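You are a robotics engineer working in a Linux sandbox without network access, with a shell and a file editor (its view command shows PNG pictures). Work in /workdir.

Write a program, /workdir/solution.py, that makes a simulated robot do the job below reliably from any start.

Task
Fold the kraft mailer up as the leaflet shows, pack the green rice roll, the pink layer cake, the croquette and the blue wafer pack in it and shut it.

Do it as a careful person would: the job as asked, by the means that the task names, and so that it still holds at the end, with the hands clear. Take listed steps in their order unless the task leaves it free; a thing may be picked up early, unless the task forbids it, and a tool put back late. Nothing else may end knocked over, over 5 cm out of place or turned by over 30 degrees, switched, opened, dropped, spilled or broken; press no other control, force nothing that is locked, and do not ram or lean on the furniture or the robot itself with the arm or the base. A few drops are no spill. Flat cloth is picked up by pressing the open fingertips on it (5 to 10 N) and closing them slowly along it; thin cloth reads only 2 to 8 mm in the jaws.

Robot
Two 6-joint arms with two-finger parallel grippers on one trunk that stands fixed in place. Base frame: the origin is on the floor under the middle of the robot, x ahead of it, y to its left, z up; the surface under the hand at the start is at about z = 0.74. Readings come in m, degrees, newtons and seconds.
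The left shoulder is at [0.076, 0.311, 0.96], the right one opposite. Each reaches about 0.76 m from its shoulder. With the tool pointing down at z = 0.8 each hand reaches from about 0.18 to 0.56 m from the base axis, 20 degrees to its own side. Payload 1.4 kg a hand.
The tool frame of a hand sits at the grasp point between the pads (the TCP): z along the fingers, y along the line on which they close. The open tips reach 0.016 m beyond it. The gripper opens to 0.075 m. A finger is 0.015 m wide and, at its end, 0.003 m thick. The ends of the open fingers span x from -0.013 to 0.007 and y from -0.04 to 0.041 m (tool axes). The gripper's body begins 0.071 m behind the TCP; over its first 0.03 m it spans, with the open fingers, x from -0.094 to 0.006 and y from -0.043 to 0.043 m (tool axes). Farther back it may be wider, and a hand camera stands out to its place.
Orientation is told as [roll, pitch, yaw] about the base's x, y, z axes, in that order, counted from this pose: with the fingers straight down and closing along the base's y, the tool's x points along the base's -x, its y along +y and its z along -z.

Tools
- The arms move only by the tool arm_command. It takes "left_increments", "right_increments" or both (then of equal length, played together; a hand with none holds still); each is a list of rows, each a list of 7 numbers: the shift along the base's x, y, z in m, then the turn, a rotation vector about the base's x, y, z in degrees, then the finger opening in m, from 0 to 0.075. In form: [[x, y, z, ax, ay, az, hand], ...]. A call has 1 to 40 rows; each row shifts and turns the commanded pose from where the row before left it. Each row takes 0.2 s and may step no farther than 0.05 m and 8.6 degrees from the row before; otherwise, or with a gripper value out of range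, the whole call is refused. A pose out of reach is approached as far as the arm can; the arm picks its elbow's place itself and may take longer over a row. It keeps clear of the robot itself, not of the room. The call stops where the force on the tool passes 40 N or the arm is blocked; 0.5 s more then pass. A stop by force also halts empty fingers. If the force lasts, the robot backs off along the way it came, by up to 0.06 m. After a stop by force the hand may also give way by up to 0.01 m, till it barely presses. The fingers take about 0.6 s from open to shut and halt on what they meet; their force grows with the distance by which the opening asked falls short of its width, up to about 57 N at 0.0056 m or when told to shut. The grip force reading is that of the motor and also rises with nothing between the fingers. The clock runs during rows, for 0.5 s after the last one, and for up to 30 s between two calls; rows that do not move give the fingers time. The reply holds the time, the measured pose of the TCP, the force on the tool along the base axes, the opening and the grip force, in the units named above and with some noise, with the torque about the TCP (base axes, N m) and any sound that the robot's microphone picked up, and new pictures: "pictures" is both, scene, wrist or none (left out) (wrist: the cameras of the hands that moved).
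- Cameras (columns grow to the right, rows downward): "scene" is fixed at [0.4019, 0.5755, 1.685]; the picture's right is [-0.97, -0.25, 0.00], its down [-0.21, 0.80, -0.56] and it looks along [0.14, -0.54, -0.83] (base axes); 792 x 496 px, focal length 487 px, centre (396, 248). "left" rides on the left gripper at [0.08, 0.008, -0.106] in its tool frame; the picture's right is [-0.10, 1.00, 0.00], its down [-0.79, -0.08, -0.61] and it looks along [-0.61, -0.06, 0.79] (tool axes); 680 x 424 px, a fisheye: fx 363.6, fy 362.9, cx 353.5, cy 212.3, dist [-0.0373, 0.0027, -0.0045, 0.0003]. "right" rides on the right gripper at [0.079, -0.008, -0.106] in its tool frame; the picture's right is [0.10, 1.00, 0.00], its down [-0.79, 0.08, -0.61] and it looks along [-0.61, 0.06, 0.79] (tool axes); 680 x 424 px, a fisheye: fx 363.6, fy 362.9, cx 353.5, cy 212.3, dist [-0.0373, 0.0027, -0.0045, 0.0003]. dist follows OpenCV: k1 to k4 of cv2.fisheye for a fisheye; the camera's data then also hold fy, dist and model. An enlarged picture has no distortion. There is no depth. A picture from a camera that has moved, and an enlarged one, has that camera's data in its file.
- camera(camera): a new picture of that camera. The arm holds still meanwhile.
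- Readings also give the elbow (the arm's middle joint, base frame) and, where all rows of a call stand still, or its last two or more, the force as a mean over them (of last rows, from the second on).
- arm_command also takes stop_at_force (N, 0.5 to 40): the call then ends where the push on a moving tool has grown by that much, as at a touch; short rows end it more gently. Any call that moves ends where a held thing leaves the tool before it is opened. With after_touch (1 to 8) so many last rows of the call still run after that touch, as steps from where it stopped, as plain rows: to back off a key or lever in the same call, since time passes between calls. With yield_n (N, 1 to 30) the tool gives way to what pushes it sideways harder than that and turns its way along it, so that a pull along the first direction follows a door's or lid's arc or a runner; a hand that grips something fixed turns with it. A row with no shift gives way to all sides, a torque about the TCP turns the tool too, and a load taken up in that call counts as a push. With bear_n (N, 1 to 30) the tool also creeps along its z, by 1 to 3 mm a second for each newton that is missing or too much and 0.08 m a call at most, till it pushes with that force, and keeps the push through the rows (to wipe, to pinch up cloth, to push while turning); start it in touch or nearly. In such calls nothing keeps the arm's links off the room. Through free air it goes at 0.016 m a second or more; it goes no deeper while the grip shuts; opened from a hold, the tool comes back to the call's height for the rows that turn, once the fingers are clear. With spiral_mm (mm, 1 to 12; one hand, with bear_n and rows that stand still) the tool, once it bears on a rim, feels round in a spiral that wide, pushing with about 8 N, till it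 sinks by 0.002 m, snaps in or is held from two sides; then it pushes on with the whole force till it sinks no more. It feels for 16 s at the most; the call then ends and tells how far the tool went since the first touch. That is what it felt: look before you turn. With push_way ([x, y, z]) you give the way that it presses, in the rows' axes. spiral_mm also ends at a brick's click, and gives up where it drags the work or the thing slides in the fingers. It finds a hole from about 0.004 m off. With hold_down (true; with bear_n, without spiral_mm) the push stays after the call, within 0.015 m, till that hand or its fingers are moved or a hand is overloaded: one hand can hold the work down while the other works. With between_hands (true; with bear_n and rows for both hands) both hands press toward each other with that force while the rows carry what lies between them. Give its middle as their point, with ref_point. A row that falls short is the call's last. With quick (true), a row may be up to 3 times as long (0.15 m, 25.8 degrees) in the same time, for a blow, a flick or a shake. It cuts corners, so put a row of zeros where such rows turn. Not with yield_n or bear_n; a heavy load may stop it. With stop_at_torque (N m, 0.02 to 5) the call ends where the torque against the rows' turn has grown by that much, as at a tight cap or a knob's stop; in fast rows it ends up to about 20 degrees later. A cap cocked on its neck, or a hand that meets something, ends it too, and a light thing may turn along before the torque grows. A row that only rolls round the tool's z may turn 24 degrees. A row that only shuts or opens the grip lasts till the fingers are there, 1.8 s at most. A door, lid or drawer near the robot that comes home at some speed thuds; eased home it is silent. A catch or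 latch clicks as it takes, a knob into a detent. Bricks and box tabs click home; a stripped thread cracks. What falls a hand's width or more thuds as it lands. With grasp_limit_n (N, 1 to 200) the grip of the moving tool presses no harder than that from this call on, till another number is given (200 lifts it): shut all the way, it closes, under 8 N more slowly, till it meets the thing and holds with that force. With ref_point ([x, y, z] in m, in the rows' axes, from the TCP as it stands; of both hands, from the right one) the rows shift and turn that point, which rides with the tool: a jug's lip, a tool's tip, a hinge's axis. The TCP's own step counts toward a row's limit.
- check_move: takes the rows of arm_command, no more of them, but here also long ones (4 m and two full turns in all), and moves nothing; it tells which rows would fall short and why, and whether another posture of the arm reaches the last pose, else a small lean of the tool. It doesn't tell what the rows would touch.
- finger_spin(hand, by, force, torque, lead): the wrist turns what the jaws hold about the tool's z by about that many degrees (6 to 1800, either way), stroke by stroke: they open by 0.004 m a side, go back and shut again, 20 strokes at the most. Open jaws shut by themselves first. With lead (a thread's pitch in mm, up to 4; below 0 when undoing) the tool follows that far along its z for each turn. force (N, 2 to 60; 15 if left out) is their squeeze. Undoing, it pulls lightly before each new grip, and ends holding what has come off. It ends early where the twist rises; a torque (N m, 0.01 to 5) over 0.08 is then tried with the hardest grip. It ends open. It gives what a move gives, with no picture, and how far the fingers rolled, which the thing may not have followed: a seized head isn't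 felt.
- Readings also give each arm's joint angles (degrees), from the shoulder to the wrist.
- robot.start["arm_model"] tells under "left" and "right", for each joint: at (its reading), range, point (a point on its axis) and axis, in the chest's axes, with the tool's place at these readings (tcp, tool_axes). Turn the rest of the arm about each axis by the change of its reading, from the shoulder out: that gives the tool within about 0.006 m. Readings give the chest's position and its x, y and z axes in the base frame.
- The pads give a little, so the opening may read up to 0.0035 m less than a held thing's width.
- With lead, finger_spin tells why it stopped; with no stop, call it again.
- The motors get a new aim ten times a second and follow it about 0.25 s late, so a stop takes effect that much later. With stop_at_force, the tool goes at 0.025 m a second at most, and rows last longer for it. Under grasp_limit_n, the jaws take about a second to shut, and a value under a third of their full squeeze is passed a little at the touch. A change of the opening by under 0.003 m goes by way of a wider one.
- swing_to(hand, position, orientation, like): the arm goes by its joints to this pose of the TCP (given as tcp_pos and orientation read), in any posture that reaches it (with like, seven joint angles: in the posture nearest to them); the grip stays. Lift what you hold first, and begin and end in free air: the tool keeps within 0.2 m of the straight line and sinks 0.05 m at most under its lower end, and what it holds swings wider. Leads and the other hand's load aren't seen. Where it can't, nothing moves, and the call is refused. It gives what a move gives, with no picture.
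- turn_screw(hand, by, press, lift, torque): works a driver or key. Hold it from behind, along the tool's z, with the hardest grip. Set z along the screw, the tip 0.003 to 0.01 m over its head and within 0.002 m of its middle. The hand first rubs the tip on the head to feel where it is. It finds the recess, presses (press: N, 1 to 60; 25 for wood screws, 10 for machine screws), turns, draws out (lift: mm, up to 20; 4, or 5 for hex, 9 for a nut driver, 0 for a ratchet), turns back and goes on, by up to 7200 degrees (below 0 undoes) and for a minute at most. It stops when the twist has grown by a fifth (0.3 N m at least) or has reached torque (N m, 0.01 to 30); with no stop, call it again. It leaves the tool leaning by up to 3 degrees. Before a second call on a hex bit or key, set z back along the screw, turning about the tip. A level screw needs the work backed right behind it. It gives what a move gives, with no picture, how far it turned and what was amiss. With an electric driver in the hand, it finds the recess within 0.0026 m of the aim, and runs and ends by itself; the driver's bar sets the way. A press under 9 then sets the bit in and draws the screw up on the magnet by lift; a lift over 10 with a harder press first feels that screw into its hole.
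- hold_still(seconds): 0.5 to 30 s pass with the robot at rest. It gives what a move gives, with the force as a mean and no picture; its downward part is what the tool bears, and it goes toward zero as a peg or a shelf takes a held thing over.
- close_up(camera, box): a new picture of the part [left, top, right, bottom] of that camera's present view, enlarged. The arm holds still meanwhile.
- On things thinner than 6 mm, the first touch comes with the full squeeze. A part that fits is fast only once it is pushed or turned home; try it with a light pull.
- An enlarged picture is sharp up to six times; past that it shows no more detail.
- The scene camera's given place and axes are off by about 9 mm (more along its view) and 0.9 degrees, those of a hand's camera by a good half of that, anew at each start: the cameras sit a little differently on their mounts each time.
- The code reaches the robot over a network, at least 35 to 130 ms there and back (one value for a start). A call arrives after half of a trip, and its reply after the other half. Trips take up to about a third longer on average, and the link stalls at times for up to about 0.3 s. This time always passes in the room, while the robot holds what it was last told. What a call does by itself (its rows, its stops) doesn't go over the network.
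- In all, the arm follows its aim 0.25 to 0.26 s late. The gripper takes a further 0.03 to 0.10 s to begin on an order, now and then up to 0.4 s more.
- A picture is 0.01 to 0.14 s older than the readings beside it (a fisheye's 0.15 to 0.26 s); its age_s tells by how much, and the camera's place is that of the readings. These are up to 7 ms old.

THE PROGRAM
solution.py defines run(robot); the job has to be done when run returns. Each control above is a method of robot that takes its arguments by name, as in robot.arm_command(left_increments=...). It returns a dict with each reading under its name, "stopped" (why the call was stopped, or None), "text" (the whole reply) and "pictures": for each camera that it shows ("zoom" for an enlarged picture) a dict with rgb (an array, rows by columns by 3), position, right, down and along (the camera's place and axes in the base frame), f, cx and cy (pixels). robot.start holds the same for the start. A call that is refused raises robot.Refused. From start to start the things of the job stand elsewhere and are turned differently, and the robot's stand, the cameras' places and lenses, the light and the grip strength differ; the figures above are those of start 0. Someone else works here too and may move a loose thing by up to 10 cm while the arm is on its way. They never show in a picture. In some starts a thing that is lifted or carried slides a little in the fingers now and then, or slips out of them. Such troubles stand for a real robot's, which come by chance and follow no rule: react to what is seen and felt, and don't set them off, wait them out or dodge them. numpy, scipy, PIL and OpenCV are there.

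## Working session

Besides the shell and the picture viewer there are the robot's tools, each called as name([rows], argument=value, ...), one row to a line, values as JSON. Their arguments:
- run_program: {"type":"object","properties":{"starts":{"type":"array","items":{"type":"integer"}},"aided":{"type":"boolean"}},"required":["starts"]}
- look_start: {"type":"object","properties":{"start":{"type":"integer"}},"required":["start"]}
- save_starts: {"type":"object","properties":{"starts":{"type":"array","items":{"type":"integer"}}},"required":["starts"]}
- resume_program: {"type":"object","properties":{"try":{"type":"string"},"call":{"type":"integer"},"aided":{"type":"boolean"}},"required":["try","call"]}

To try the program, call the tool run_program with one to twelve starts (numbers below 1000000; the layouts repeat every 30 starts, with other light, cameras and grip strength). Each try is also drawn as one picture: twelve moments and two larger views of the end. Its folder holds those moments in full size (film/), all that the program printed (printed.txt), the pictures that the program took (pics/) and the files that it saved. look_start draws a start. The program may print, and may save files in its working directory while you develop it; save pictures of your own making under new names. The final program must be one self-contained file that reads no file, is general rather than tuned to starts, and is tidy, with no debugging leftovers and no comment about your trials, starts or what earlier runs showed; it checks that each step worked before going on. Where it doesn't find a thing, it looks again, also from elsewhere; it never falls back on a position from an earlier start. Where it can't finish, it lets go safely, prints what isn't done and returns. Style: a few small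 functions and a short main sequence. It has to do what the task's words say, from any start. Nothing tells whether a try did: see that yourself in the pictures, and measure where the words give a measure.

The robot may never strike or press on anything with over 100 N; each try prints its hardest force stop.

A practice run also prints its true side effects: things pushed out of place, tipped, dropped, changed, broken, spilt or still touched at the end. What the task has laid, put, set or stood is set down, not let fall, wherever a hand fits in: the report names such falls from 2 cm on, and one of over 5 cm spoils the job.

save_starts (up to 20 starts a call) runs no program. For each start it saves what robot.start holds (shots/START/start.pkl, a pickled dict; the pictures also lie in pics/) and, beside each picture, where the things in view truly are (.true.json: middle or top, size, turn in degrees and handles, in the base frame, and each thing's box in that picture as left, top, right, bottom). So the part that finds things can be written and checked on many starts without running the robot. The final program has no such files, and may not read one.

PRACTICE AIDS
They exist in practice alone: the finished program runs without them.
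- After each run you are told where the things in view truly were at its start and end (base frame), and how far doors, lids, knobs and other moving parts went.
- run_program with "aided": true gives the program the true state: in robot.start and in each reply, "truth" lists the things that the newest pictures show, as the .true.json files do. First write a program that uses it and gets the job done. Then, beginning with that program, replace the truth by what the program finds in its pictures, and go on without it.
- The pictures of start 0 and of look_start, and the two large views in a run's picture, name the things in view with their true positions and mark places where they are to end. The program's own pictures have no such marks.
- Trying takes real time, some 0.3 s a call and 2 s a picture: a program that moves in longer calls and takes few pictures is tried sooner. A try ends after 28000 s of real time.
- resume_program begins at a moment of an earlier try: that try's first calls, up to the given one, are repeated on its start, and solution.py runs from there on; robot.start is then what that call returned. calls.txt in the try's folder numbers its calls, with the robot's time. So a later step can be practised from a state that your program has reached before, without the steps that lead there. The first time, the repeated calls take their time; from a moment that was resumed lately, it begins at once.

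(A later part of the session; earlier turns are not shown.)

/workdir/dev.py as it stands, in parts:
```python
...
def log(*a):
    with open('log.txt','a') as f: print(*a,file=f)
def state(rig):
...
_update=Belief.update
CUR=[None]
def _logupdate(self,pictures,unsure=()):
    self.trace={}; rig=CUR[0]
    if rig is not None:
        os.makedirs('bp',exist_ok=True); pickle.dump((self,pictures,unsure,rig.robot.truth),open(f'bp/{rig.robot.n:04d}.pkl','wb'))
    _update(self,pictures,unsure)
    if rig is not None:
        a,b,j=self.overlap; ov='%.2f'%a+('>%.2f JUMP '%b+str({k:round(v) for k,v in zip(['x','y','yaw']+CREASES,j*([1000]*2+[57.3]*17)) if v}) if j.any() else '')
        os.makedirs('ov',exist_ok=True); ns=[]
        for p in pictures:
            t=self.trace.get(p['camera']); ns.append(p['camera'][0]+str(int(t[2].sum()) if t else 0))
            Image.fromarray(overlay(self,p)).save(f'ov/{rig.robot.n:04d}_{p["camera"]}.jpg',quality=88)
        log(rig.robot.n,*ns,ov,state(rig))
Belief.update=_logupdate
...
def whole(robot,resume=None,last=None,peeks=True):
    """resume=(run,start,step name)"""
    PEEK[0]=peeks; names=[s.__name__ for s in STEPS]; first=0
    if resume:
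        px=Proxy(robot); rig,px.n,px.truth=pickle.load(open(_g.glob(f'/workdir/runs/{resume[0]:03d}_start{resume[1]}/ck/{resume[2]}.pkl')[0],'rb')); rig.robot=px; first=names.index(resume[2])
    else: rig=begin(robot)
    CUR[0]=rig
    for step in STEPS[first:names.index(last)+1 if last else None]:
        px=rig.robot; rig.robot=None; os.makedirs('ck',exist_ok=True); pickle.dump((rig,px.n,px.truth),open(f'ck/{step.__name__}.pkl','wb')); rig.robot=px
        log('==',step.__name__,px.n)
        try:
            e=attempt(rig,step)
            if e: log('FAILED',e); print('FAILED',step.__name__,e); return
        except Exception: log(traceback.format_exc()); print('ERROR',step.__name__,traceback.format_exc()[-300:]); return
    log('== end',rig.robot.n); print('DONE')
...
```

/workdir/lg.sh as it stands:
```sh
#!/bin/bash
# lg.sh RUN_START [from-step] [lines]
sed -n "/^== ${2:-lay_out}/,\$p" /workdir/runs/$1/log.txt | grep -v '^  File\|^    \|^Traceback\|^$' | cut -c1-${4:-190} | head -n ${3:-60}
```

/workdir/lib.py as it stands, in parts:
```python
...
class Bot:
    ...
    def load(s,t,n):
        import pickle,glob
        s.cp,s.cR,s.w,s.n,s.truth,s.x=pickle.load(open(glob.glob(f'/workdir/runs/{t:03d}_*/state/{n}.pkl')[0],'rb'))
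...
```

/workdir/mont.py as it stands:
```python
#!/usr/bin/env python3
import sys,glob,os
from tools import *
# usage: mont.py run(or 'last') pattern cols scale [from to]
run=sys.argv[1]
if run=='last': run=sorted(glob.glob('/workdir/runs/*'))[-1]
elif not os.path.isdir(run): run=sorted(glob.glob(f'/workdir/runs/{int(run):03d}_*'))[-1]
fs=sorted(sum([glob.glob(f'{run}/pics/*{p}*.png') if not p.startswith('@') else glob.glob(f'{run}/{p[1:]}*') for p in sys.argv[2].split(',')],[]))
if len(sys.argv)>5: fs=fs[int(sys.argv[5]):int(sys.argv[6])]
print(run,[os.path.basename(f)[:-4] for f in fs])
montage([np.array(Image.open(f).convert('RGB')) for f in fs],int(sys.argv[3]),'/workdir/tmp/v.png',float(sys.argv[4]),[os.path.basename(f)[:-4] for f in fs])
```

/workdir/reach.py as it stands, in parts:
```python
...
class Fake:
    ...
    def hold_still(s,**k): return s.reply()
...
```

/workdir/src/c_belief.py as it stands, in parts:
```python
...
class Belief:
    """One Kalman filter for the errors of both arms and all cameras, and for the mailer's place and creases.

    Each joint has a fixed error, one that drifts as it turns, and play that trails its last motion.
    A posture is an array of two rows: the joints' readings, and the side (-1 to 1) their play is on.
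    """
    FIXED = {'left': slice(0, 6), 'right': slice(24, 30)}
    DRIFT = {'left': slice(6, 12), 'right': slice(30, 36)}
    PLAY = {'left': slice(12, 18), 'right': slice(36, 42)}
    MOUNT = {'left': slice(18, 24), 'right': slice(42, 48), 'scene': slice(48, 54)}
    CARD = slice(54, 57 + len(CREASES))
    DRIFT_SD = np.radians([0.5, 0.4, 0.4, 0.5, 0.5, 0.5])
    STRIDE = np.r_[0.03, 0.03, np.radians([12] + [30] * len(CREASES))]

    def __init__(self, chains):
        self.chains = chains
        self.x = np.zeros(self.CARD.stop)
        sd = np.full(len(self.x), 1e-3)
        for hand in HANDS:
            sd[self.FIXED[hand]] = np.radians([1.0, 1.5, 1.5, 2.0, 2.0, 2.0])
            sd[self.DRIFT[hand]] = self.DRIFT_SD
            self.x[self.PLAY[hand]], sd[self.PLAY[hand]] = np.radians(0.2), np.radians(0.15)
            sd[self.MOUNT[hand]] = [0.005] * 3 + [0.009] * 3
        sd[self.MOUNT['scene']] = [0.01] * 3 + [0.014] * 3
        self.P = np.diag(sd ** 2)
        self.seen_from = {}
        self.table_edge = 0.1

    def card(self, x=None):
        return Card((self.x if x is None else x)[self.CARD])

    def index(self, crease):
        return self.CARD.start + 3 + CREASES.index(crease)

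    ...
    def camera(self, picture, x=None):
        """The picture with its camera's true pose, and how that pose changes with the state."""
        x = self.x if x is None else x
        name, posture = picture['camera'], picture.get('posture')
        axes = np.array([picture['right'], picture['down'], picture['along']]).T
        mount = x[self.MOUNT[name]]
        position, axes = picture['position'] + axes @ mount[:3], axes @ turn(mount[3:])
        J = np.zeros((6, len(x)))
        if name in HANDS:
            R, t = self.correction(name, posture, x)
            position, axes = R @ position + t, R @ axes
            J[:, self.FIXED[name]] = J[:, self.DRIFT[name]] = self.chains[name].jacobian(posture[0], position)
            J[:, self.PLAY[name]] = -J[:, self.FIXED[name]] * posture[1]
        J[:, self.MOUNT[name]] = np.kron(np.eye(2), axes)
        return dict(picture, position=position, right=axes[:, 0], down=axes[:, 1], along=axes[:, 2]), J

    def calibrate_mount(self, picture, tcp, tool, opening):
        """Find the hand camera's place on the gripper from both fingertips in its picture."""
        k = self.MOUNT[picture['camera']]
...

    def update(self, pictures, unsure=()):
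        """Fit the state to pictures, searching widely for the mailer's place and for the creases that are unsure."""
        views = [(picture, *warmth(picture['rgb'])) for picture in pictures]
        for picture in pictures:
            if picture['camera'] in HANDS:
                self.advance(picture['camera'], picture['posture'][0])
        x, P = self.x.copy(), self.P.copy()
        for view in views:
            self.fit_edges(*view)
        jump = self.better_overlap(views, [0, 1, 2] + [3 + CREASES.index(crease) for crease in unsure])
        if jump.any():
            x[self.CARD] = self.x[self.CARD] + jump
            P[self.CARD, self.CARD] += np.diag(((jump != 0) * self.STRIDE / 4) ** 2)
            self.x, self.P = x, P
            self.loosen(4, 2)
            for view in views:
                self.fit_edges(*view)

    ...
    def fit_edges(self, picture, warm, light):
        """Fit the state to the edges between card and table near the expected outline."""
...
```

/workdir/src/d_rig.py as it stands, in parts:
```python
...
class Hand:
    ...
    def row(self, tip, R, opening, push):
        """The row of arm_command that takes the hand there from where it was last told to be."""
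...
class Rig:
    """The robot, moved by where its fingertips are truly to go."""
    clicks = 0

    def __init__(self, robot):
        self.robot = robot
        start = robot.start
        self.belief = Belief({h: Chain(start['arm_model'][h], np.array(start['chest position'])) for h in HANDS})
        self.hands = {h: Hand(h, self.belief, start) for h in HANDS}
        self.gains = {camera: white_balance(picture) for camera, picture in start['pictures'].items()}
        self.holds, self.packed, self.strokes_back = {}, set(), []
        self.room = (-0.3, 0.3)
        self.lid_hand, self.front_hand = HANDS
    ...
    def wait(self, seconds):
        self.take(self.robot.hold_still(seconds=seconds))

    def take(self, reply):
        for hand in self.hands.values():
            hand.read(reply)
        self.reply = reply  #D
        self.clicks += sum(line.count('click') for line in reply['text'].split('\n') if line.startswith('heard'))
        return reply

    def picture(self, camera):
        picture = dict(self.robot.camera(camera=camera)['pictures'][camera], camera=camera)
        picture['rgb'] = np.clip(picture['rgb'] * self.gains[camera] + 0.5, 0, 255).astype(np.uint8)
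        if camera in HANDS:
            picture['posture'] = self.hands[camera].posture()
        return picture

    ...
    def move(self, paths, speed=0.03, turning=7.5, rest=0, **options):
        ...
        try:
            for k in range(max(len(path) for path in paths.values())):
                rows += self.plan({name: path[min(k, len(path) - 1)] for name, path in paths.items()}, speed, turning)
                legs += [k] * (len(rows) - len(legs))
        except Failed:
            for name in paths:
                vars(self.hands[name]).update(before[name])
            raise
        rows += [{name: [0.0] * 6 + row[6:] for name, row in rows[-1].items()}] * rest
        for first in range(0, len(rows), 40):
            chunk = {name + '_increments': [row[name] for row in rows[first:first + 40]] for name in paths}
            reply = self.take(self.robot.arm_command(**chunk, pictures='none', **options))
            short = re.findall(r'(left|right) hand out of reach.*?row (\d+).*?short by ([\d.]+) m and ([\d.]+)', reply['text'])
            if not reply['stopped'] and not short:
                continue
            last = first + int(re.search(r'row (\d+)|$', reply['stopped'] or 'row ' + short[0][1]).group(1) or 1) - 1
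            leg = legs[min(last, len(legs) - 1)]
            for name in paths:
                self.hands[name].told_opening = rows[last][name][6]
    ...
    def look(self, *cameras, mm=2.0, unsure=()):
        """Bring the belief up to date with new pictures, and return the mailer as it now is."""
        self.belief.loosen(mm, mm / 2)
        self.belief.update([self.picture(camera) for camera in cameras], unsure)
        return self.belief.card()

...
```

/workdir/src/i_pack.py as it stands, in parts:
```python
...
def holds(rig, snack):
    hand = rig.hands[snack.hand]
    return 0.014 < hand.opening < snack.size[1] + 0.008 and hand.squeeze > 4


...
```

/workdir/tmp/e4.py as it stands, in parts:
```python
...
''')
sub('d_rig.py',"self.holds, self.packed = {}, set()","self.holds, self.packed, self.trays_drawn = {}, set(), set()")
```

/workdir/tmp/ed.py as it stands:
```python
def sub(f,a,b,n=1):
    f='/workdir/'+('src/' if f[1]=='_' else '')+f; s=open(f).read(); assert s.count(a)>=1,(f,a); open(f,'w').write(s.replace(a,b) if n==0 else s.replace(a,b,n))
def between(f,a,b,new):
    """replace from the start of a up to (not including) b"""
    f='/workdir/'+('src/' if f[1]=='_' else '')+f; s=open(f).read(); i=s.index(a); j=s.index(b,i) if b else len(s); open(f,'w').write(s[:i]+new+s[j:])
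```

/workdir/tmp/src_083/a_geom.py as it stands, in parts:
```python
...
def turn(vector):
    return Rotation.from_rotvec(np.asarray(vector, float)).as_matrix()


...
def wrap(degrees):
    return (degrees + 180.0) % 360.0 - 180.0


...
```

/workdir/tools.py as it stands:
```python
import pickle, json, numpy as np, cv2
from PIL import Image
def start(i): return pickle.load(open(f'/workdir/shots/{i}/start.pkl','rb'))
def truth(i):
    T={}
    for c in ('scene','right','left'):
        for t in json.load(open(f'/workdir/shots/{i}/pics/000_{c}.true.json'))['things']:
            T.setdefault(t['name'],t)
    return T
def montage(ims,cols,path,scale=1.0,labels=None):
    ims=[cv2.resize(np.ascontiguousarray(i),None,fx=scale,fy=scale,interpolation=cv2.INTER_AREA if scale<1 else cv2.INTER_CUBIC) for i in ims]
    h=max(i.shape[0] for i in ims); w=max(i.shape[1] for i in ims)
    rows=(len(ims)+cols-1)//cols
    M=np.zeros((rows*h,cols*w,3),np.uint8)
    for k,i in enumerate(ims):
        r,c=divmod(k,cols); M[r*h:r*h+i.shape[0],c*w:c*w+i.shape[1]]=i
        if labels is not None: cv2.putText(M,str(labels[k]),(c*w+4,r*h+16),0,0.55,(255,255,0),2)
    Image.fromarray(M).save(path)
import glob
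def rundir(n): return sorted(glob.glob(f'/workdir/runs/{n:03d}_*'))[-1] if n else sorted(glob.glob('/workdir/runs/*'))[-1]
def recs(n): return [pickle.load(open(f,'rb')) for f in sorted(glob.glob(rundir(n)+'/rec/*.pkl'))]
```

```bash
cd /workdir; ./lg.sh 089_start25 first_side 60 230; grep -n "== first_side" runs/084_start11/log.txt
```

```text
== first_side 155
157 r83 0.99 E(399,-174,253) T-E(-4,-7,-2) feL 97/88 beR 101/88
take right back ear R [ 0.2 -3.4 -0. ]
163 l144 0.99 E(398,-170,253) T-E(-4,-13,-2) back 92/93 beR 89/90
171 peek E(398,-170,253) T-E(-4,-14,-2) tilt1 back 89/88 oL 10/0 tL 7/-1 iL 7/1 | tip [-196.  -15.   11.] aim [-196.  -15.   12.] F [-0. -1.  0.] back B 89.3 Fr 90.6 88.5
176 peek E(398,-170,253) T-E(-11,-17,2) feL 97/88 oL 87/0 tL 92/-1 iL 9/1 beR 93/90 | tip [-64. -16.  48.] aim [-65. -15.  52.] F [-1. -0.  2.] back B None Fr None 90
  ! 177 stopped in row 6 (left hand): the held thing left the tool; the commanded pose is now the  
181 peek E(398,-170,253) T-E(-6,-15,-1) feL 90/88 oL 89/0 tL 82/-1 iL 90/1 beR 90/90 | tip [-78.  -8.  18.] aim [-89. -15.  13.] F [-2. -7.  3.] B 90.6 Fr 90.7 rolled
  ! 184  heard: click, click
185 peek E(398,-170,253) T-E(-6,-15,-1) oL 90/0 tL 90/-1 iL 91/1 | tip [-81. -11.  13.] aim [-89. -15.  10.] F [ 1. -0. 14.] 0.0067 2
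== second_side 188
189 r213 0.94 E(391,-171,254) T-E(-3,-8,-3) tilt1
197 peek E(391,-171,254) T-E(-2,-6,-4) tilt1 beL 90/95 oR 11/2 tR 7/-3 iR 6/0 | tip [199. -17.  10.] aim [196. -15.  12.] F [2. 1. 2.] back B 90.7 Fr 90.6 88.5
202 peek E(391,-171,254) T-E(-2,-6,-4) tilt1 oR 89/2 tR 85/-3 iR 11/0 | tip [ 66. -20.  48.] aim [ 65. -15.  52.] F [-0.  1.  2.] back B None Fr 90.6 90
206 peek E(391,-171,254) T-E(-0,-5,-4) feR 90/89 oR 89/2 tR 82/-3 iR 90/0 | tip [ 83. -12.  17.] aim [ 89. -15.  13.] F [ 2. -1.  3.] B 90.7 Fr 90.6 rolled
  ! 209  heard: click, click
210 peek E(391,-171,254) T-E(-0,-6,-3) oR 90/2 tR 90/-3 iR 90/0 | tip [ 87. -15.   9.] aim [ 89. -15.  10.] F [-0. -2. 15.] 0.0063 4
== end 213
54:== first_side 152
```

resume_program(try="084_start11", call=152, aided=true)

```text
start 11: the program ran to its end; ended at 378 s after 69 calls; force stops 0; side effects: order box right side is still touched; order box right inner is still touched; picture: runs/090_start11/film.png
truly, at the start (base frame, m): kraft mailer middle [0.358, 0.036, 0.741], turned -78.0 degrees; green rice roll middle [0.494, 0.461, 0.754], turned 170.0 degrees; kraft mailer inside top [0.362, 0.037, 0.742], turned -78.0 degrees; pink layer cake middle [0.475, 0.384, 0.754], turned 161.0 degrees; croquette middle [0.291, -0.329, 0.754], turned -32.0 degrees; blue wafer pack middle [0.33, -0.259, 0.753], turned -23.0 degrees; kraft mailer right front ear middle [0.295, -0.095, 0.741], turned to -0.0 degrees (shut 90.0, open 0.0); kraft mailer front wall middle [0.271, 0.018, 0.741], turned to 0.0 degrees (shut 90.0, open 0.0); kraft mailer left wall top middle [0.326, 0.189, 0.741], turned to 0.0 degrees (shut 90.0, open 0.0); kraft mailer left inner wall middle [0.32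, 0.221, 0.741], turned to 0.0 degrees (shut 90.0, open 0.0); kraft mailer right outer wall middle [0.382, -0.085, 0.741], turned to -0.0 degrees (shut 90.0, open 0.0); kraft mailer left outer wall middle [0.333, 0.156, 0.741], turned to -0.0 degrees (shut 90.0, open 0.0); kraft mailer right wall top middle [0.389, -0.117, 0.741], turned to 0.0 degrees (shut 90.0, open 0.0); kraft mailer left back ear middle [0.42, 0.166, 0.741], turned to 0.0 degrees (shut 90.0, open 0.0); kraft mailer right inner wall middle [0.395, -0.15, 0.741], turned to 0.0 degrees (shut 90.0, open 0.0); kraft mailer left front ear middle [0.249, 0.131, 0.741], turned to -0.0 degrees (shut 90.0, open 0.0)
truly, at the end (base frame, m): kraft mailer middle [0.423, 0.051, 0.742], turned -84.0 degrees; green rice roll middle [0.494, 0.461, 0.754], turned 170.0 degrees; kraft mailer inside top [0.427, 0.051, 0.743], turned -84.0 degrees; pink layer cake middle [0.475, 0.384, 0.754], turned 161.0 degrees; kraft mailer right inner wall middle [0.433, -0.036, 0.773], turned to 92.0 degrees (shut 90.0, open 0.0); kraft mailer right outer wall middle [0.433, -0.041, 0.772], turned to 89.8 degrees (shut 90.0, open 0.0); kraft mailer right front ear middle [0.401, -0.042, 0.77], turned to 89.6 degrees (shut 90.0, open 0.0); kraft mailer right wall top middle [0.433, -0.039, 0.803], turned to 88.5 degrees (shut 90.0, open 0.0); kraft mailer front wall middle [0.366, 0.044, 0.773], turned to 91.2 degrees (shut 90.0, open 0.0); kraft mailer right lid wing middle [0.493, -0.05, 0.861], turned to 0.4 degrees (shut 90.0, open 0.0); kraft mailer back wall middle [0.481, 0.057, 0.773], turned to 90.4 degrees (shut 90.0, open 0.0); kraft mailer lid middle [0.481, 0.056, 0.861], turned to -1.1 degrees (shut 90.0, open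 0.0); kraft mailer left inner wall middle [0.414, 0.138, 0.775], turned to 92.0 degrees (shut 90.0, open 0.0); kraft mailer left front ear middle [0.382, 0.136, 0.772], turned to 89.5 degrees (shut 90.0, open 0.0); kraft mailer left outer wall middle [0.413, 0.142, 0.774], turned to 89.6 degrees (shut 90.0, open 0.0); kraft mailer left wall top middle [0.413, 0.14, 0.805], turned to 88.3 degrees (shut 90.0, open 0.0)
truly, parts that move: kraft mailer right front ear turns from 90 (shut) to 0 (open) degrees: -0 at the start, -81 to 172 on the way, 89.6 at the end; kraft mailer front wall turns from 90 (shut) to 0 (open) degrees: 0 at the start, 0 to 164.7 on the way, 91.2 at the end; kraft mailer left wall top turns from 90 (shut) to 0 (open) degrees: 0 at the start, -0.1 to 88.9 on the way, 88.3 at the end; kraft mailer left inner wall turns from 90 (shut) to 0 (open) degrees: 0 at the start, 0 to 107 on the way, 92 at the end; kraft mailer right outer wall turns from 90 (shut) to 0 (open) degrees: -0 at the start, -0 to 90 on the way, 89.8 at the end; kraft mailer left outer wall turns from 90 (shut) to 0 (open) degrees: -0 at the start, -0 to 90 on the way, 89.6 at the end; kraft mailer right wall top turns from 90 (shut) to 0 (open) degrees: 0 at the start, 0 to 88.6 on the way, 88.5 at the end; kraft mailer left back ear turns from 90 (shut) to 0 (open) degrees: 0 at the start, -17.7 to 172 on the way, 89.5 at the end
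DONE
```

```bash
cd /workdir; ./lg.sh 090_start11 first_side 60 230
```

```text
== first_side 152
154 l108 0.96 E(423,57,-84) T-E(2,2,-0) feL 96/89 beL 101/91 feR 96/89
take left back ear L [ 2.3 -1.4  1. ]
160 r159 0.99 E(421,44,-84) T-E(3,15,1) tilt2 back 92/94 feL 96/89 beL 90/90
168 peek E(421,44,-84) T-E(1,15,0) feL 96/89 oR 8/2 tR 6/-1 iR 6/0 | tip [197. -18.   8.] aim [196. -15.  12.] F [ 1. -0.  1.] back B 90.1 Fr 91.8 88.5
173 peek E(421,44,-84) T-E(-3,18,-3) feL 96/89 beL 93/90 feR 96/89 oR 88/2 tR 80/-1 iR 13/0 | tip [ 63. -16.  49.] aim [ 65. -15.  52.] F [-0. -0.  2.] back B 91.5 Fr None 90
177 peek E(421,44,-84) T-E(-1,16,-1) feL 96/89 feR 90/89 oR 89/2 tR 83/-1 iR 88/0 | tip [ 76. -11.  19.] aim [ 89. -15.  13.] F [ 1. -4.  2.] B 91.2 Fr 91.2 rolled
181 peek E(421,44,-84) T-E(0,16,-1) feL 96/89 oR 90/2 tR 74/-1 iR 106/0 | tip [ 79. -13.  16.] aim [ 89. -15.  10.] F [-0. -1. 18.] 0.0064 0
185 peek E(421,44,-84) T-E(0,15,-1) feL 96/89 oR 90/2 tR 75/-1 iR 105/0 | tip [ 80. -12.  15.] aim [ 89. -15.  10.] F [ 1. -4. 20.] 0.0066 0
190 peek E(421,44,-84) T-E(-2,13,1) tilt1 feL 88/89 beL 86/90 oR 90/2 tR 87/-1 | tip [ 81. -13.  13.] aim [ 89. -15.  10.] F [ 0. -4. 22.] 0.006 0
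  ! 191  heard: click, click
194 peek E(421,44,-84) T-E(-3,10,1) oR 90/2 tR 88/-1 | tip [ 85. -17.   9.] aim [ 89. -15.  10.] F [ 0. -4. 27.] 0.0062 2
== second_side 196
197 l84 0.98 E(413,49,-84) T-E(4,5,1) iR 92/90
205 peek E(413,49,-84) T-E(9,3,1) tilt1 oL 10/2 tL 7/-2 iL 6/1 | tip [-197.  -17.   11.] aim [-196.  -15.   12.] F [-2.  0.  0.] back B 91.2 Fr 91.2 88.5
210 peek E(413,49,-84) T-E(9,3,1) tilt1 beL 90/90 oL 90/2 tL 87/-2 iL 12/1 | tip [-68. -17.  48.] aim [-65. -15.  52.] F [-0.  0.  2.] back B None Fr 91.2 90
214 peek E(413,49,-84) T-E(10,2,-0) tilt1 oL 89/2 tL 89/-2 iL 80/1 | tip [-81. -12.  17.] aim [-89. -15.  13.] F [-1.  1.  0.] B 90.5 Fr 91.2 rolled
  ! 217  heard: click, click
218 peek E(413,49,-84) T-E(10,2,-0) oL 90/2 tL 88/-2 iL 92/1 | tip [-87. -13.  12.] aim [-89. -15.  10.] F [-1. -2. 17.] 0.0063 4
== end 221
```

```bash
cd /workdir; ls runs/090_start11/ov runs/089_start25/ov; python mont.py runs/090_start11 @ov/0160,@ov/0154,@ov/0168,@ov/0197 2 1
```

```text
runs/089_start25/ov:
0157_right.jpg
0163_left.jpg
0171_peek.jpg
0176_peek.jpg
0181_peek.jpg
0185_peek.jpg
0189_right.jpg
0197_peek.jpg
0202_peek.jpg
0206_peek.jpg
0210_peek.jpg

runs/090_start11/ov:
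0154_left.jpg
0160_right.jpg
0168_peek.jpg
0173_peek.jpg
0177_peek.jpg
0181_peek.jpg
0185_peek.jpg
0190_peek.jpg
0194_peek.jpg
0197_left.jpg
0205_peek.jpg
0210_peek.jpg
0214_peek.jpg
0218_peek.jpg
runs/090_start11 ['0154_left', '0160_right', '0168_peek', '0197_left']
```

View /workdir/tmp/v.png

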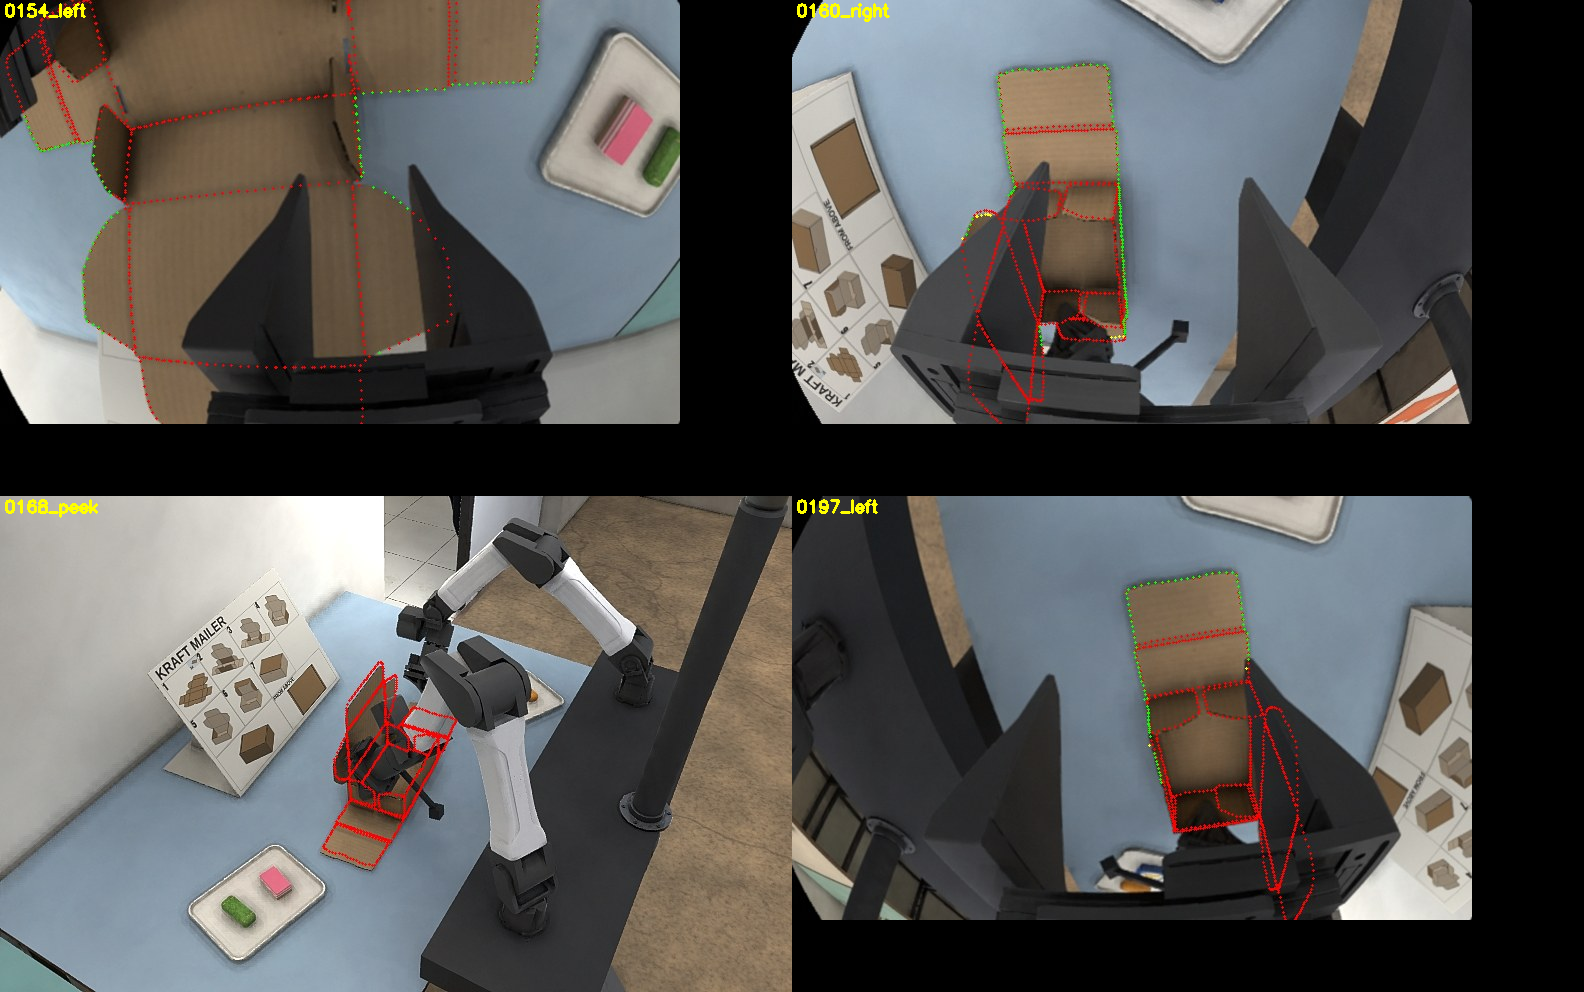

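```bash
cd /workdir; for f in runs/07[5-9]*/log.txt runs/08*/log.txt runs/090*/log.txt; do r=$(basename $(dirname $f)); sed -n '/^== first_side/,/^== centre/p' $f | grep -E '^[0-9]+ [lr][0-9]|rolled' | cut -c1-150 | sed -E 's/ (fe|be|[oti])[LR] [-0-9]+\/[-0-9]+//g' | sed "s/^/$r /"; done | tail -70
```

```text
080_start0 232 l79 r8 s21 0.43>0.44 JUMP {'back': 30} E(399,-19,-116) T-E(-26,79,-2) tilt84 front 84/71
080_start11 140 r126 0.98 E(418,41,-88) T-E(2,7,1) tilt1 back 87/88
080_start11 170 l180 r152 s196 0.88 E(419,52,-87) T-E(2,1,0)
080_start11 182 l184 r146 s199 0.90 E(421,70,-89) T-E(2,2,0)
080_start11 192 r109 0.93 E(421,62,-91) T-E(3,8,1) tilt1
080_start11 221 l132 r159 s205 0.90 E(410,35,-86) T-E(2,1,0)
080_start23 148 l169 0.99 E(428,-41,-92) T-E(-8,-8,-1) tilt1 back 89/90
080_start23 161 r149 0.99 E(421,-46,-92) T-E(-3,-4,-1)
080_start25 140 l138 0.99 E(397,-154,256) T-E(-2,-10,-1) tilt1 back 87/91
080_start25 169 l141 r203 s184 0.94 E(388,-131,254) T-E(-2,-7,-2)
080_start25 181 l108 r159 s208 0.93 E(394,-156,255) T-E(-3,-8,-1)
080_start25 191 l121 0.99 E(391,-152,255) T-E(-2,-7,-2)
080_start25 221 l143 r151 s216 0.93 E(388,-155,260) T-E(-3,-8,-2)
080_start29 149 l107 0.91 E(456,-8,-81) T-E(3,-2,0) front 68/92 back 91/91
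080_start29 164 l136 r170 s104 0.74 E(463,-7,-80) T-E(-1,-1,-1)
080_start29 174 l72 0.86 E(464,-10,-79) T-E(0,4,-1) front 64/93
080_start29 189 l175 r193 s109 0.71>0.75 JUMP {'front': -30} E(459,-6,-77) T-E(-0,-2,-0)
080_start29 199 l96 0.89 E(455,-2,-77) T-E(5,-5,0) front 62/92
080_start29 214 l175 r195 s110 0.70>0.75 JUMP {'front': -30} E(459,-2,-76) T-E(0,-2,0)
080_start3 161 r168 0.99 E(416,35,-88) T-E(4,-5,-1) back 88/88
080_start3 174 l143 0.99 E(415,39,-89) T-E(4,-6,-1)
080_start8 148 l147 0.99 E(409,-130,257) T-E(-0,-7,-1) tilt1 back 88/90
080_start8 162 r122 0.99 E(398,-131,258) T-E(4,-2,-2) tilt1
081_start11 140 r149 0.97 E(419,42,-87) T-E(3,7,1) tilt1 back 87/89
081_start11 146 peek E(419,42,-87) T-E(2,8,1) | tip [ 83. -16.   9.] aim [ 89. -15.  11.] F [ 1. -2.  1.]
081_start11 171 l9 r19 s11 0.01>0.47 JUMP {'y': -68, 'yaw': 15, 'back': 60} E(417,-20,-70) T-E(-106,43,-32) tilt74 front 83/93
081_start11 183 l9 r20 s9 0.51 E(413,-23,-71) T-E(-102,46,-31) tilt74 front 83/93
081_start11 195 l9 r19 s15 0.52 E(410,-26,-71) T-E(-100,50,-31) tilt74 front 83/93
082_start11 140 r126 0.98 E(417,40,-87) T-E(5,9,1) tilt3 back 86/95
082_start11 146 peek E(417,40,-87) T-E(4,9,-0) tilt2 | tip [ 80. -11.  17.] aim [ 89. -15.  13.] F [ 1. 
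082_start11 170 l194 r141 s141 -0.23>0.77 JUMP {'x': -30, 'y': -75, 'yaw': 27, 'front': -8, 'back': -15} E(362,-36,-63) T-E(3,0,0) iR
082_start11 182 l139 r124 s158 0.84 E(373,-30,-62) T-E(3,1,0)
082_start11 194 l134 r123 s172 0.85 E(383,-23,-59) T-E(3,1,0)
084_start11 154 l108 0.96 E(423,57,-84) T-E(2,2,-0)
084_start11 160 r167 0.99 E(421,48,-84) T-E(4,11,1) back 92/92
084_start11 166 peek E(421,48,-84) T-E(2,13,1) | tip [ 75. -11.  19.] aim [ 89. -15.  13.] F [ 4. -4.  1.]
084_start11 176 l98 0.98 E(415,59,-83) T-E(8,1,0) tilt1
084_start11 182 peek E(415,59,-83) T-E(11,0,0) tilt1 | tip [-81. -13.  17.] aim [-89. -15.  13.] F [-1. -2.  2.] rol
084_start25 157 r103 0.99 E(400,-173,253) T-E(-5,-8,-2)
084_start25 163 l149 0.99 E(399,-170,253) T-E(-3,-13,-2) back 92/92
084_start25 170 peek E(399,-170,253) T-E(-7,-16,1) | tip [-78. -12.  18.] aim [-89. -15.  13.] F [ 5.  6. 
084_start25 191 l126 s123 0.82>0.90 JUMP {'outer L': 45} E(384,-181,252) T-E(-7,-17,-1) back 81/91
084_start25 200 l128 r63 s217 0.91 E(383,-186,252) T-E(-6,-12,-1)
084_start25 202 r94 0.95 E(383,-187,251) T-E(-6,-11,-0)
084_start25 207 l128 1.00 E(383,-186,252) T-E(-5,-7,-1) tilt1 back 91/91
084_start25 210 peek E(383,-186,252) T-E(-4,-17,-3) tilt4 | tip [-61. -10.  57.] aim [-89. -15. 
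084_start25 223 l78 s143 0.92 E(379,-200,254) T-E(-5,-10,-1) back 76/91
084_start25 232 l151 r106 s217 0.92 E(379,-201,255) T-E(-5,-9,-2)
084_start25 234 r103 0.98 E(381,-201,254) T-E(-7,-9,-1)
084_start25 239 l125 0.99 E(385,-202,252) T-E(-5,-5,-2) tilt1 back 91/90
084_start25 242 peek E(385,-202,252) T-E(-5,-19,-2) tilt4 | tip [-63. -13.  54.] aim [-89. -15
084_start25 255 l122 s75 0.80>0.89 JUMP {'outer L': 45} E(378,-224,254) T-E(-7,-13,-2) back 77/90
084_start25 266 l131 r94 s129 0.93>0.93 JUMP {'back': -8} E(380,-221,254) T-E(-9,-16,-2)
085_start25 157 r98 0.99 E(400,-174,253) T-E(-5,-7,-2)
085_start25 163 l144 0.99 E(398,-172,252) T-E(-3,-11,-1) back 91/91
088_start25 157 r85 0.99 E(400,-174,253) T-E(-5,-7,-2)
088_start25 163 l132 0.99 E(401,-173,253) T-E(-7,-10,-2) tilt1 back 92/93
088_start25 180 peek E(401,-173,253) T-E(1,-16,-8) tilt1 | tip [-78.  10.  32.] aim [-89. -15.  13.] F [-4. -2.  2.] 
088_start25 192 r105 0.92 E(400,-178,253) T-E(-5,-11,-2) tilt2 lid -10/-1 wL 30/0
088_start25 209 peek E(400,-178,253) T-E(-2,-9,-2) | tip [84. -9. 18.] aim [ 89. -15.  13.] F [ 1. -2.  3.] B None Fr None roll
089_start25 157 r83 0.99 E(399,-174,253) T-E(-4,-7,-2)
089_start25 163 l144 0.99 E(398,-170,253) T-E(-4,-13,-2) back 92/93
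089_start25 181 peek E(398,-170,253) T-E(-6,-15,-1) | tip [-78.  -8.  18.] aim [-89. -15.  13.] F [-2. -7.  3.] B 90.
089_start25 189 r213 0.94 E(391,-171,254) T-E(-3,-8,-3) tilt1
089_start25 206 peek E(391,-171,254) T-E(-0,-5,-4) | tip [ 83. -12.  17.] aim [ 89. -15.  13.] F [ 2. -1.  3.] B 90.7 Fr 90.6 r
090_start11 154 l108 0.96 E(423,57,-84) T-E(2,2,-0)
090_start11 160 r159 0.99 E(421,44,-84) T-E(3,15,1) tilt2 back 92/94
090_start11 177 peek E(421,44,-84) T-E(-1,16,-1) | tip [ 76. -11.  19.] aim [ 89. -15.  13.] F [ 1. -4.  2.] B 91.2 F
090_start11 197 l84 0.98 E(413,49,-84) T-E(4,5,1)
090_start11 214 peek E(413,49,-84) T-E(10,2,-0) tilt1 | tip [-81. -12.  17.] aim [-89. -15.  13.] F [-1.  1.  0.] B 90.5 Fr 91.2 rolled
```

```bash
cd /workdir; cp -r src tmp/src_090; cd tmp; python - <<'E'
from ed import *
f='c_belief.py'
sub(f,"    CARD = slice(54, 57 + len(CREASES))\n","    CARD = slice(54, 57 + len(CREASES))\n    ROCK = slice(CARD.stop, CARD.stop + 3)\n")
sub(f,"self.x = np.zeros(self.CARD.stop)","self.x = np.zeros(self.ROCK.stop)")
sub(f,"""        J[:, self.MOUNT[name]] = np.kron(np.eye(2), axes)
""","""        J[:, self.MOUNT[name]] = np.kron(np.eye(2), axes)
        arm, rock = position - [*x[self.CARD][:2], TABLE], turn(x[self.ROCK] * [1, 1, 0])
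        position, axes = position + rock @ arm - arm - UP * x[self.ROCK][2], rock @ axes
        J[:, self.ROCK] = np.array([[*np.cross(AHEAD, arm), *AHEAD], [*np.cross(LEFT, arm), *LEFT], [*-UP, 0, 0, 0]]).T
""")
sub(f,"""    def update(self, pictures, unsure=()):
        \"\"\"Fit the state to pictures, searching widely for the mailer's place and for the creases that are unsure.\"\"\"
""","""    def rock(self, degrees):
        \"\"\"Forget how the mailer was tipped and lifted off the table; it may now be so by about this much.\"\"\"
        k = self.ROCK
        self.x[k], self.P[k], self.P[:, k] = 0.0, 0.0, 0.0
        self.P[k, k] = np.diag((np.radians(degrees) * np.array([1.0, 1.0, 0.08])) ** 2)

    def update(self, pictures, unsure=(), held=False):
        \"\"\"Fit the state to pictures, searching widely for the mailer's place and for the creases that are unsure.\"\"\"
        self.rock(1.5 if held else 0.05)
""")
sub(f,"""            for view in views:
                self.fit_edges(*view)

    def votes""","""            for view in views:
                self.fit_edges(*view)
        self.rocked = self.x[self.ROCK].copy()  #D
        self.rock(0.05)

    def votes""")
sub('d_rig.py',"self.belief.update([self.picture(camera) for camera in cameras], unsure)","self.belief.update([self.picture(camera) for camera in cameras], unsure, any(self.holds.values()))")
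sub('dev.py',"def _logupdate(self,pictures,unsure=()):","def pad(b):\n    n=len(b.x)\n    if n<Belief.ROCK.stop:\n        b.x=np.r_[b.x,0,0,0]; P=np.eye(n+3)*1e-6; P[:n,:n]=b.P; b.P=P\ndef _logupdate(self,pictures,unsure=(),held=False):")
sub('dev.py',"    _update(self,pictures,unsure)","    _update(self,pictures,unsure,held)")
sub('dev.py',"log(rig.robot.n,*ns,ov,state(rig))","log(rig.robot.n,*ns,ov,state(rig),*(['rock',self.rocked*[57.3,57.3,1000]] if held else []))")
sub('dev.py',"rig.robot=px; first=names.index(resume[2])","rig.robot=px; first=names.index(resume[2]); pad(rig.belief)")
E
cat > rock.py <<'E'
import sys,copy; sys.path.insert(0,'/workdir')
from dev import *
for run,n in [('090_start11',160),('089_start25',163),('084_start11',160),('084_start25',163),('080_start11',140),('080_start23',148),('080_start25',140),('080_start3',161),('080_start8',148),('082_start11',140),('090_start11',197),('089_start25',189),('080_start3',174),('080_start8',162),('084_start11',176),('080_start23',161),('084_start11',118),('084_start11',140),('084_start11',100)]:
    b,pics,uns,T=pickle.load(open(f'/workdir/runs/{run}/bp/{n:04d}.pkl','rb')); pad(b); m=T['kraft mailer']; out=[]
    c=b.card(); out.append('prior %s'%((np.array(m['centre'][:2])-c.origin[:2])*1000).round())
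    for held in (False,True):
        a=copy.deepcopy(b); a.update(pics,uns,held); c=a.card()
        out.append('%s %.0f rock %s'%(((np.array(m['centre'][:2])-c.origin[:2])*1000).round(),wrap(m['yaw']-c.yaw),(a.rocked*[57.3,57.3,1000]).round(1)))
    print(run,n,pics[0]['camera'][0],m.get('tilt'),' | '.join(out))
E
python rock.py
```

```text
090_start11 160 r 2 prior [1. 2.] | [ 3. 15.] 1 rock [0. 0. 0.] | [ 1. 14.] 2 rock [1.2 1.3 0.7]
089_start25 163 l 0 prior [-5. -9.] | [ -4. -13.] -2 rock [-0.  0.  0.] | [ -5. -13.] -2 rock [-0.4  0.7  0.8]
084_start11 160 r 0 prior [2. 2.] | [ 5. 11.] 1 rock [0. 0. 0.] | [ 3. 10.] 1 rock [ 0.8  0.6 -0.4]
084_start25 163 l 0 prior [ -4. -10.] | [ -3. -13.] -2 rock [-0.  0.  0.] | [ -4. -13.] -2 rock [-0.4  0.5  0.7]
080_start11 140 r 1 prior [-0.  0.] | [2. 7.] 1 rock [ 0. -0. -0.] | [3. 9.] 1 rock [1.1 0.9 1.4]
080_start23 148 l 1 prior [-11.  -3.] | [-8. -8.] -1 rock [-0.  0.  0.] | [-8. -8.] -1 rock [-0.7  0.6  1.4]
080_start25 140 l 1 prior [-4. -5.] | [ -2. -10.] -1 rock [-0.  0.  0.] | [ -2. -10.] -1 rock [-0.5  0.2  0.6]
080_start3 161 r 0 prior [ 4. -6.] | [ 4. -5.] -1 rock [-0. -0. -0.] | [ 4. -5.] -1 rock [-0.   0.  -0.5]
080_start8 148 l 1 prior [ 1. -6.] | [-0. -7.] -1 rock [-0.  0.  0.] | [ 0. -8.] -1 rock [-0.8  1.1  2.7]
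082_start11 140 r 3 prior [2. 1.] | [5. 9.] 1 rock [-0.  0.  0.] | [ 5. 11.] 1 rock [0.8 1.4 2.2]
090_start11 197 l 0 prior [-4. 10.] | [4. 4.] 1 rock [-0. -0.  0.] | [4. 5.] 1 rock [-0.8 -0.1  1. ]
089_start25 189 r 1 prior [-10.  -9.] | [-3. -8.] -3 rock [ 0. -0.  0.] | [-3. -8.] -3 rock [ 1.3 -1.   0.2]
080_start3 174 l 0 prior [ 3. -2.] | [ 4. -6.] -1 rock [-0. -0.  0.] | [ 4. -7.] -1 rock [-0.7 -0.5  0.6]
080_start8 162 r 1 prior [-7. -3.] | [ 4. -2.] -2 rock [ 0. -0.  0.] | [ 4. -2.] -2 rock [0.6 0.1 1.5]
084_start11 176 l 1 prior [ 2. 12.] | [7. 1.] 0 rock [-0.  0.  0.] | [5. 2.] 1 rock [-1.4 -0.   0.7]
080_start23 161 r 0 prior [-10.  -9.] | [-3. -4.] -1 rock [0. 0. 0.] | [-5. -5.] -1 rock [ 0.9 -0.1 -0.1]
084_start11 118 r 0 prior [1. 3.] | [3. 3.] 1 rock [ 0.  0. -0.] | [3. 3.] 1 rock [ 0.2 -0.  -0.5]
084_start11 140 l 0 prior [ 1. -0.] | [2. 2.] 1 rock [-0.  0.  0.] | [2. 2.] 1 rock [-0.2  0.2  0. ]
084_start11 100 r 0 prior [9. 6.] | [2. 2.] 1 rock [ 0. -0.  0.] | [2. 3.] 1 rock [ 0.  -0.3  0.7]
```

```bash
cd /workdir; python - <<'E'
import pickle,numpy as np
np.set_printoptions(precision=1,suppress=True)
for run,n,h in [('090_start11',160,'right'),('089_start25',163,'left'),('084_start11',160,'right'),('080_start3',161,'right'),('080_start8',148,'left'),('084_start11',176,'left')]:
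    for k in (n-2,n-1,n,n+1):
        r=pickle.load(open(f'runs/{run}/rec/{k:04d}.pkl','rb'))
        rows=r['kw'].get(h+'_increments')
        print(run,k,r['call'],r['clock'],1000*np.array(r[h+'_tcp_pos']),r[h+'_orientation'],r[h+'_joint angles'],[p.get('age_s') for p in (r.get('pictures') or {}).values()],None if rows is None else (len(rows),(np.array(rows[-1])*[1000,1000,1000,1,1,1,1000]).round()))
    print()
E
```

```text
090_start11 158 arm_command 302.2 [379.7 -31.2 878.8] [-4.6, -26.2, 102.2] [36.6, 25.1, 0.0, 97.4, 41.7, 68.4, -61.5] [] (8, array([  1., -12.,  24.,  -0.,  -0.,  -0.,  30.]))
090_start11 159 arm_command 303.6 [ 365.2 -180.1  967.4] [-2.9, -1.0, 94.2] [28.6, 12.9, 0.0, 93.0, 71.1, 90.3, -65.6] [] (4, array([ -4., -38.,  23.,  -6.,  -0.,  -2.,  75.]))Traceback (most recent call last):
  File "<stdin>", line 7, in <module>
KeyError: 'clock'
```

```bash
cd /workdir; python - <<'E'
import pickle,numpy as np
np.set_printoptions(precision=1,suppress=True)
r=pickle.load(open(f'runs/090_start11/rec/0160.pkl','rb')); print(r.keys(), r['text']); print({k:v for k,v in r['pictures']['right'].items() if k!='rgb'})
for run,n,h in [('090_start11',160,'right'),('089_start25',163,'left'),('084_start11',160,'right'),('080_start3',161,'right'),('080_start8',148,'left'),('084_start11',176,'left')]:
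    for k in (n-1,n,n+1):
        r=pickle.load(open(f'runs/{run}/rec/{k:04d}.pkl','rb'))
        rows=r['kw'].get(h+'_increments')
        if r['call']=='camera': print('   cam',[(p.get('age_s'),1000*np.array(p['position'])) for p in r['pictures'].values()]); continue
        print(run,k,r['call'],r['clock'],1000*np.array(r[h+'_tcp_pos']),r[h+'_orientation'],r[h+'_joint angles'],None if rows is None else (len(rows),(np.array(rows[-1])*[1000,1000,1000,1,1,1,1000]).round()))
    print()
E
```

```text
dict_keys(['stopped', 'text', 'taken', 'truth', 'pictures', 'call', 'kw']) taken
{'position': array([ 0.4, -0.3,  1.1]), 'right': array([-1. , -0.2, -0.1]), 'down': array([-0.2,  0.8,  0.6]), 'along': array([-0.1,  0.6, -0.8]), 'f': 363.6, 'cx': 353.5, 'cy': 212.3, 'fy': 362.9, 'dist': array([-0.,  0., -0.,  0.]), 'model': 'fisheye', 'age_s': 0.242}
090_start11 159 arm_command 303.6 [ 365.2 -180.1  967.4] [-2.9, -1.0, 94.2] [28.6, 12.9, 0.0, 93.0, 71.1, 90.3, -65.6] (4, array([ -4., -38.,  23.,  -6.,  -0.,  -2.,  75.]))
   cam [(0.242, array([ 374. , -261.2, 1072.1]))]
090_start11 161 arm_command 307.5 [ 438.7 -196.2  769.9] [34.4, -4.4, 8.5] [2.1, 49.6, 0.0, 89.9, 40.5, 55.4, -7.8] (15, array([ -0.,  -0., -40.,  -0.,   0.,   0.,   0.]))

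089_start25 162 arm_command 303.4 [362.1  52.4 971.2] [4.1, -2.5, -92.5] [44.5, 28.8, 0.0, 70.1, 76.3, 90.9, -48.0] (5, array([-1., 29., 19.,  5., -1.,  4., 75.]))
   cam [(0.184, array([ 366.5,  137.1, 1074.5]))]
089_start25 164 arm_command 306.9 [462.1  46.9 773.4] [-34.6, -4.3, -19.5] [20.6, 63.3, 0.0, 61.7, 49.9, 55.5, 1.3] (13, array([ -0.,   0., -40.,   0.,   0.,  -0.,   0.]))

084_start11 159 arm_command 304.2 [ 364.7 -180.   967.8] [-2.6, -1.1, 94.5] [28.5, 12.9, 0.0, 92.9, 71.4, 90.0, -65.9] (4, array([ -4., -38.,  23.,  -6.,  -0.,  -2.,  75.]))
   cam [(0.245, array([ 374. , -261.1, 1072.1]))]
084_start11 161 arm_command 307.9 [ 438.1 -192.   769.5] [34.5, -4.3, 8.6] [2.7, 49.6, 0.0, 89.9, 40.3, 55.3, -7.2] (14, array([ -0.,  -0., -40.,  -0.,   0.,   0.,   0.]))

080_start3 160 arm_command 323.9 [ 362.1 -218.4  971.2] [0.7, 1.3, 92.9] [23.2, 12.6, 0.0, 92.8, 75.7, 91.0, -69.7] (4, array([ -3., -36.,  24.,  -6.,  -0.,  -1.,  75.]))
   cam [(0.24, array([ 375. , -295. , 1078.7]))]
080_start3 162 arm_command 327.9 [ 406.2 -215.   768.7] [33.9, -0.1, 3.8] [-0.7, 45.5, 0.0, 98.9, 38.5, 56.2, -5.4] (15, array([ -1.,   0., -40.,  -0.,  -0.,   0.,   0.]))

080_start8 147 arm_command 293.7 [364.4 105.  976.3] [4.4, 0.6, -91.6] [39.6, 22.5, 0.0, 78.6, 75.8, 93.1, -52.1] (4, array([-4., 34., 24.,  6., -1.,  4., 75.]))
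   cam [(0.156, array([ 366. ,  183.4, 1084.5]))]
080_start8 149 arm_command 297.2 [455.2  99.3 774. ] [-32.5, -2.7, -14.5] [15.2, 56.9, 0.0, 73.8, 46.2, 57.6, 0.9] (14, array([  0.,  -0., -40.,   0.,   0.,  -0.,   0.]))

084_start11 175 arm_command 329.6 [360.7 301.1 966.9] [0.3, 0.3, -90.4] [8.3, 6.7, 0.0, 100.6, 72.5, 90.4, -82.1] (15, array([-1., 11.,  8.,  0.,  3., -6., 75.]))
   cam [(0.165, array([ 367.8,  380.8, 1074. ]))]
084_start11 177 arm_command 333.7 [375.3 305.3 773.1] [-34.6, -1.5, 6.5] [-16.7, 39.8, 0.0, 109.0, 36.8, 55.8, -12.4] (16, array([ -0.,  -0., -40.,  -0.,   0.,   0.,   0.]))
```

```bash
cd /workdir; cp tmp/src_090/* src/; cd tmp; python - <<'E'
from ed import *
between('dev.py',"def pad(b):","    self.trace={}","def _logupdate(self,pictures,unsure=()):\n")
sub('dev.py',"    _update(self,pictures,unsure,held)","    _update(self,pictures,unsure)")
sub('dev.py',",*(['rock',self.rocked*[57.3,57.3,1000]] if held else []))",")")
sub('dev.py',"; pad(rig.belief)","")
f='d_rig.py'
sub(f,"    clicks = 0\n","    clicks = 0\n    moving = False\n")
sub(f,"        self.take(self.robot.hold_still(seconds=seconds))\n","        self.take(self.robot.hold_still(seconds=seconds))\n        self.moving = False\n")
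sub(f,"""    def picture(self, camera):
""","""    def picture(self, camera):
        \"\"\"A new picture, taken with the arms at rest since a picture is older than the readings beside it.\"\"\"
        if self.moving:
            self.wait(0.5)
""")
sub(f,"""        rows += [{name: [0.0] * 6 + row[6:] for name, row in rows[-1].items()}] * rest
""","""        rows += [{name: [0.0] * 6 + row[6:] for name, row in rows[-1].items()}] * rest
        self.moving = True
""")
E
cd ..; grep -n "^def _logupdate" -A8 dev.py
```

```text
121:def _logupdate(self,pictures,unsure=()):
122-    self.trace={}; rig=CUR[0]
123-    if rig is not None:
124-        os.makedirs('bp',exist_ok=True); pickle.dump((self,pictures,unsure,rig.robot.truth),open(f'bp/{rig.robot.n:04d}.pkl','wb'))
125-    _update(self,pictures,unsure)
126-    if rig is not None:
127-        a,b,j=self.overlap; ov='%.2f'%a+('>%.2f JUMP '%b+str({k:round(v) for k,v in zip(['x','y','yaw']+CREASES,j*([1000]*2+[57.3]*17)) if v}) if j.any() else '')
128-        os.makedirs('ov',exist_ok=True); ns=[]
129-        for p in pictures:
```

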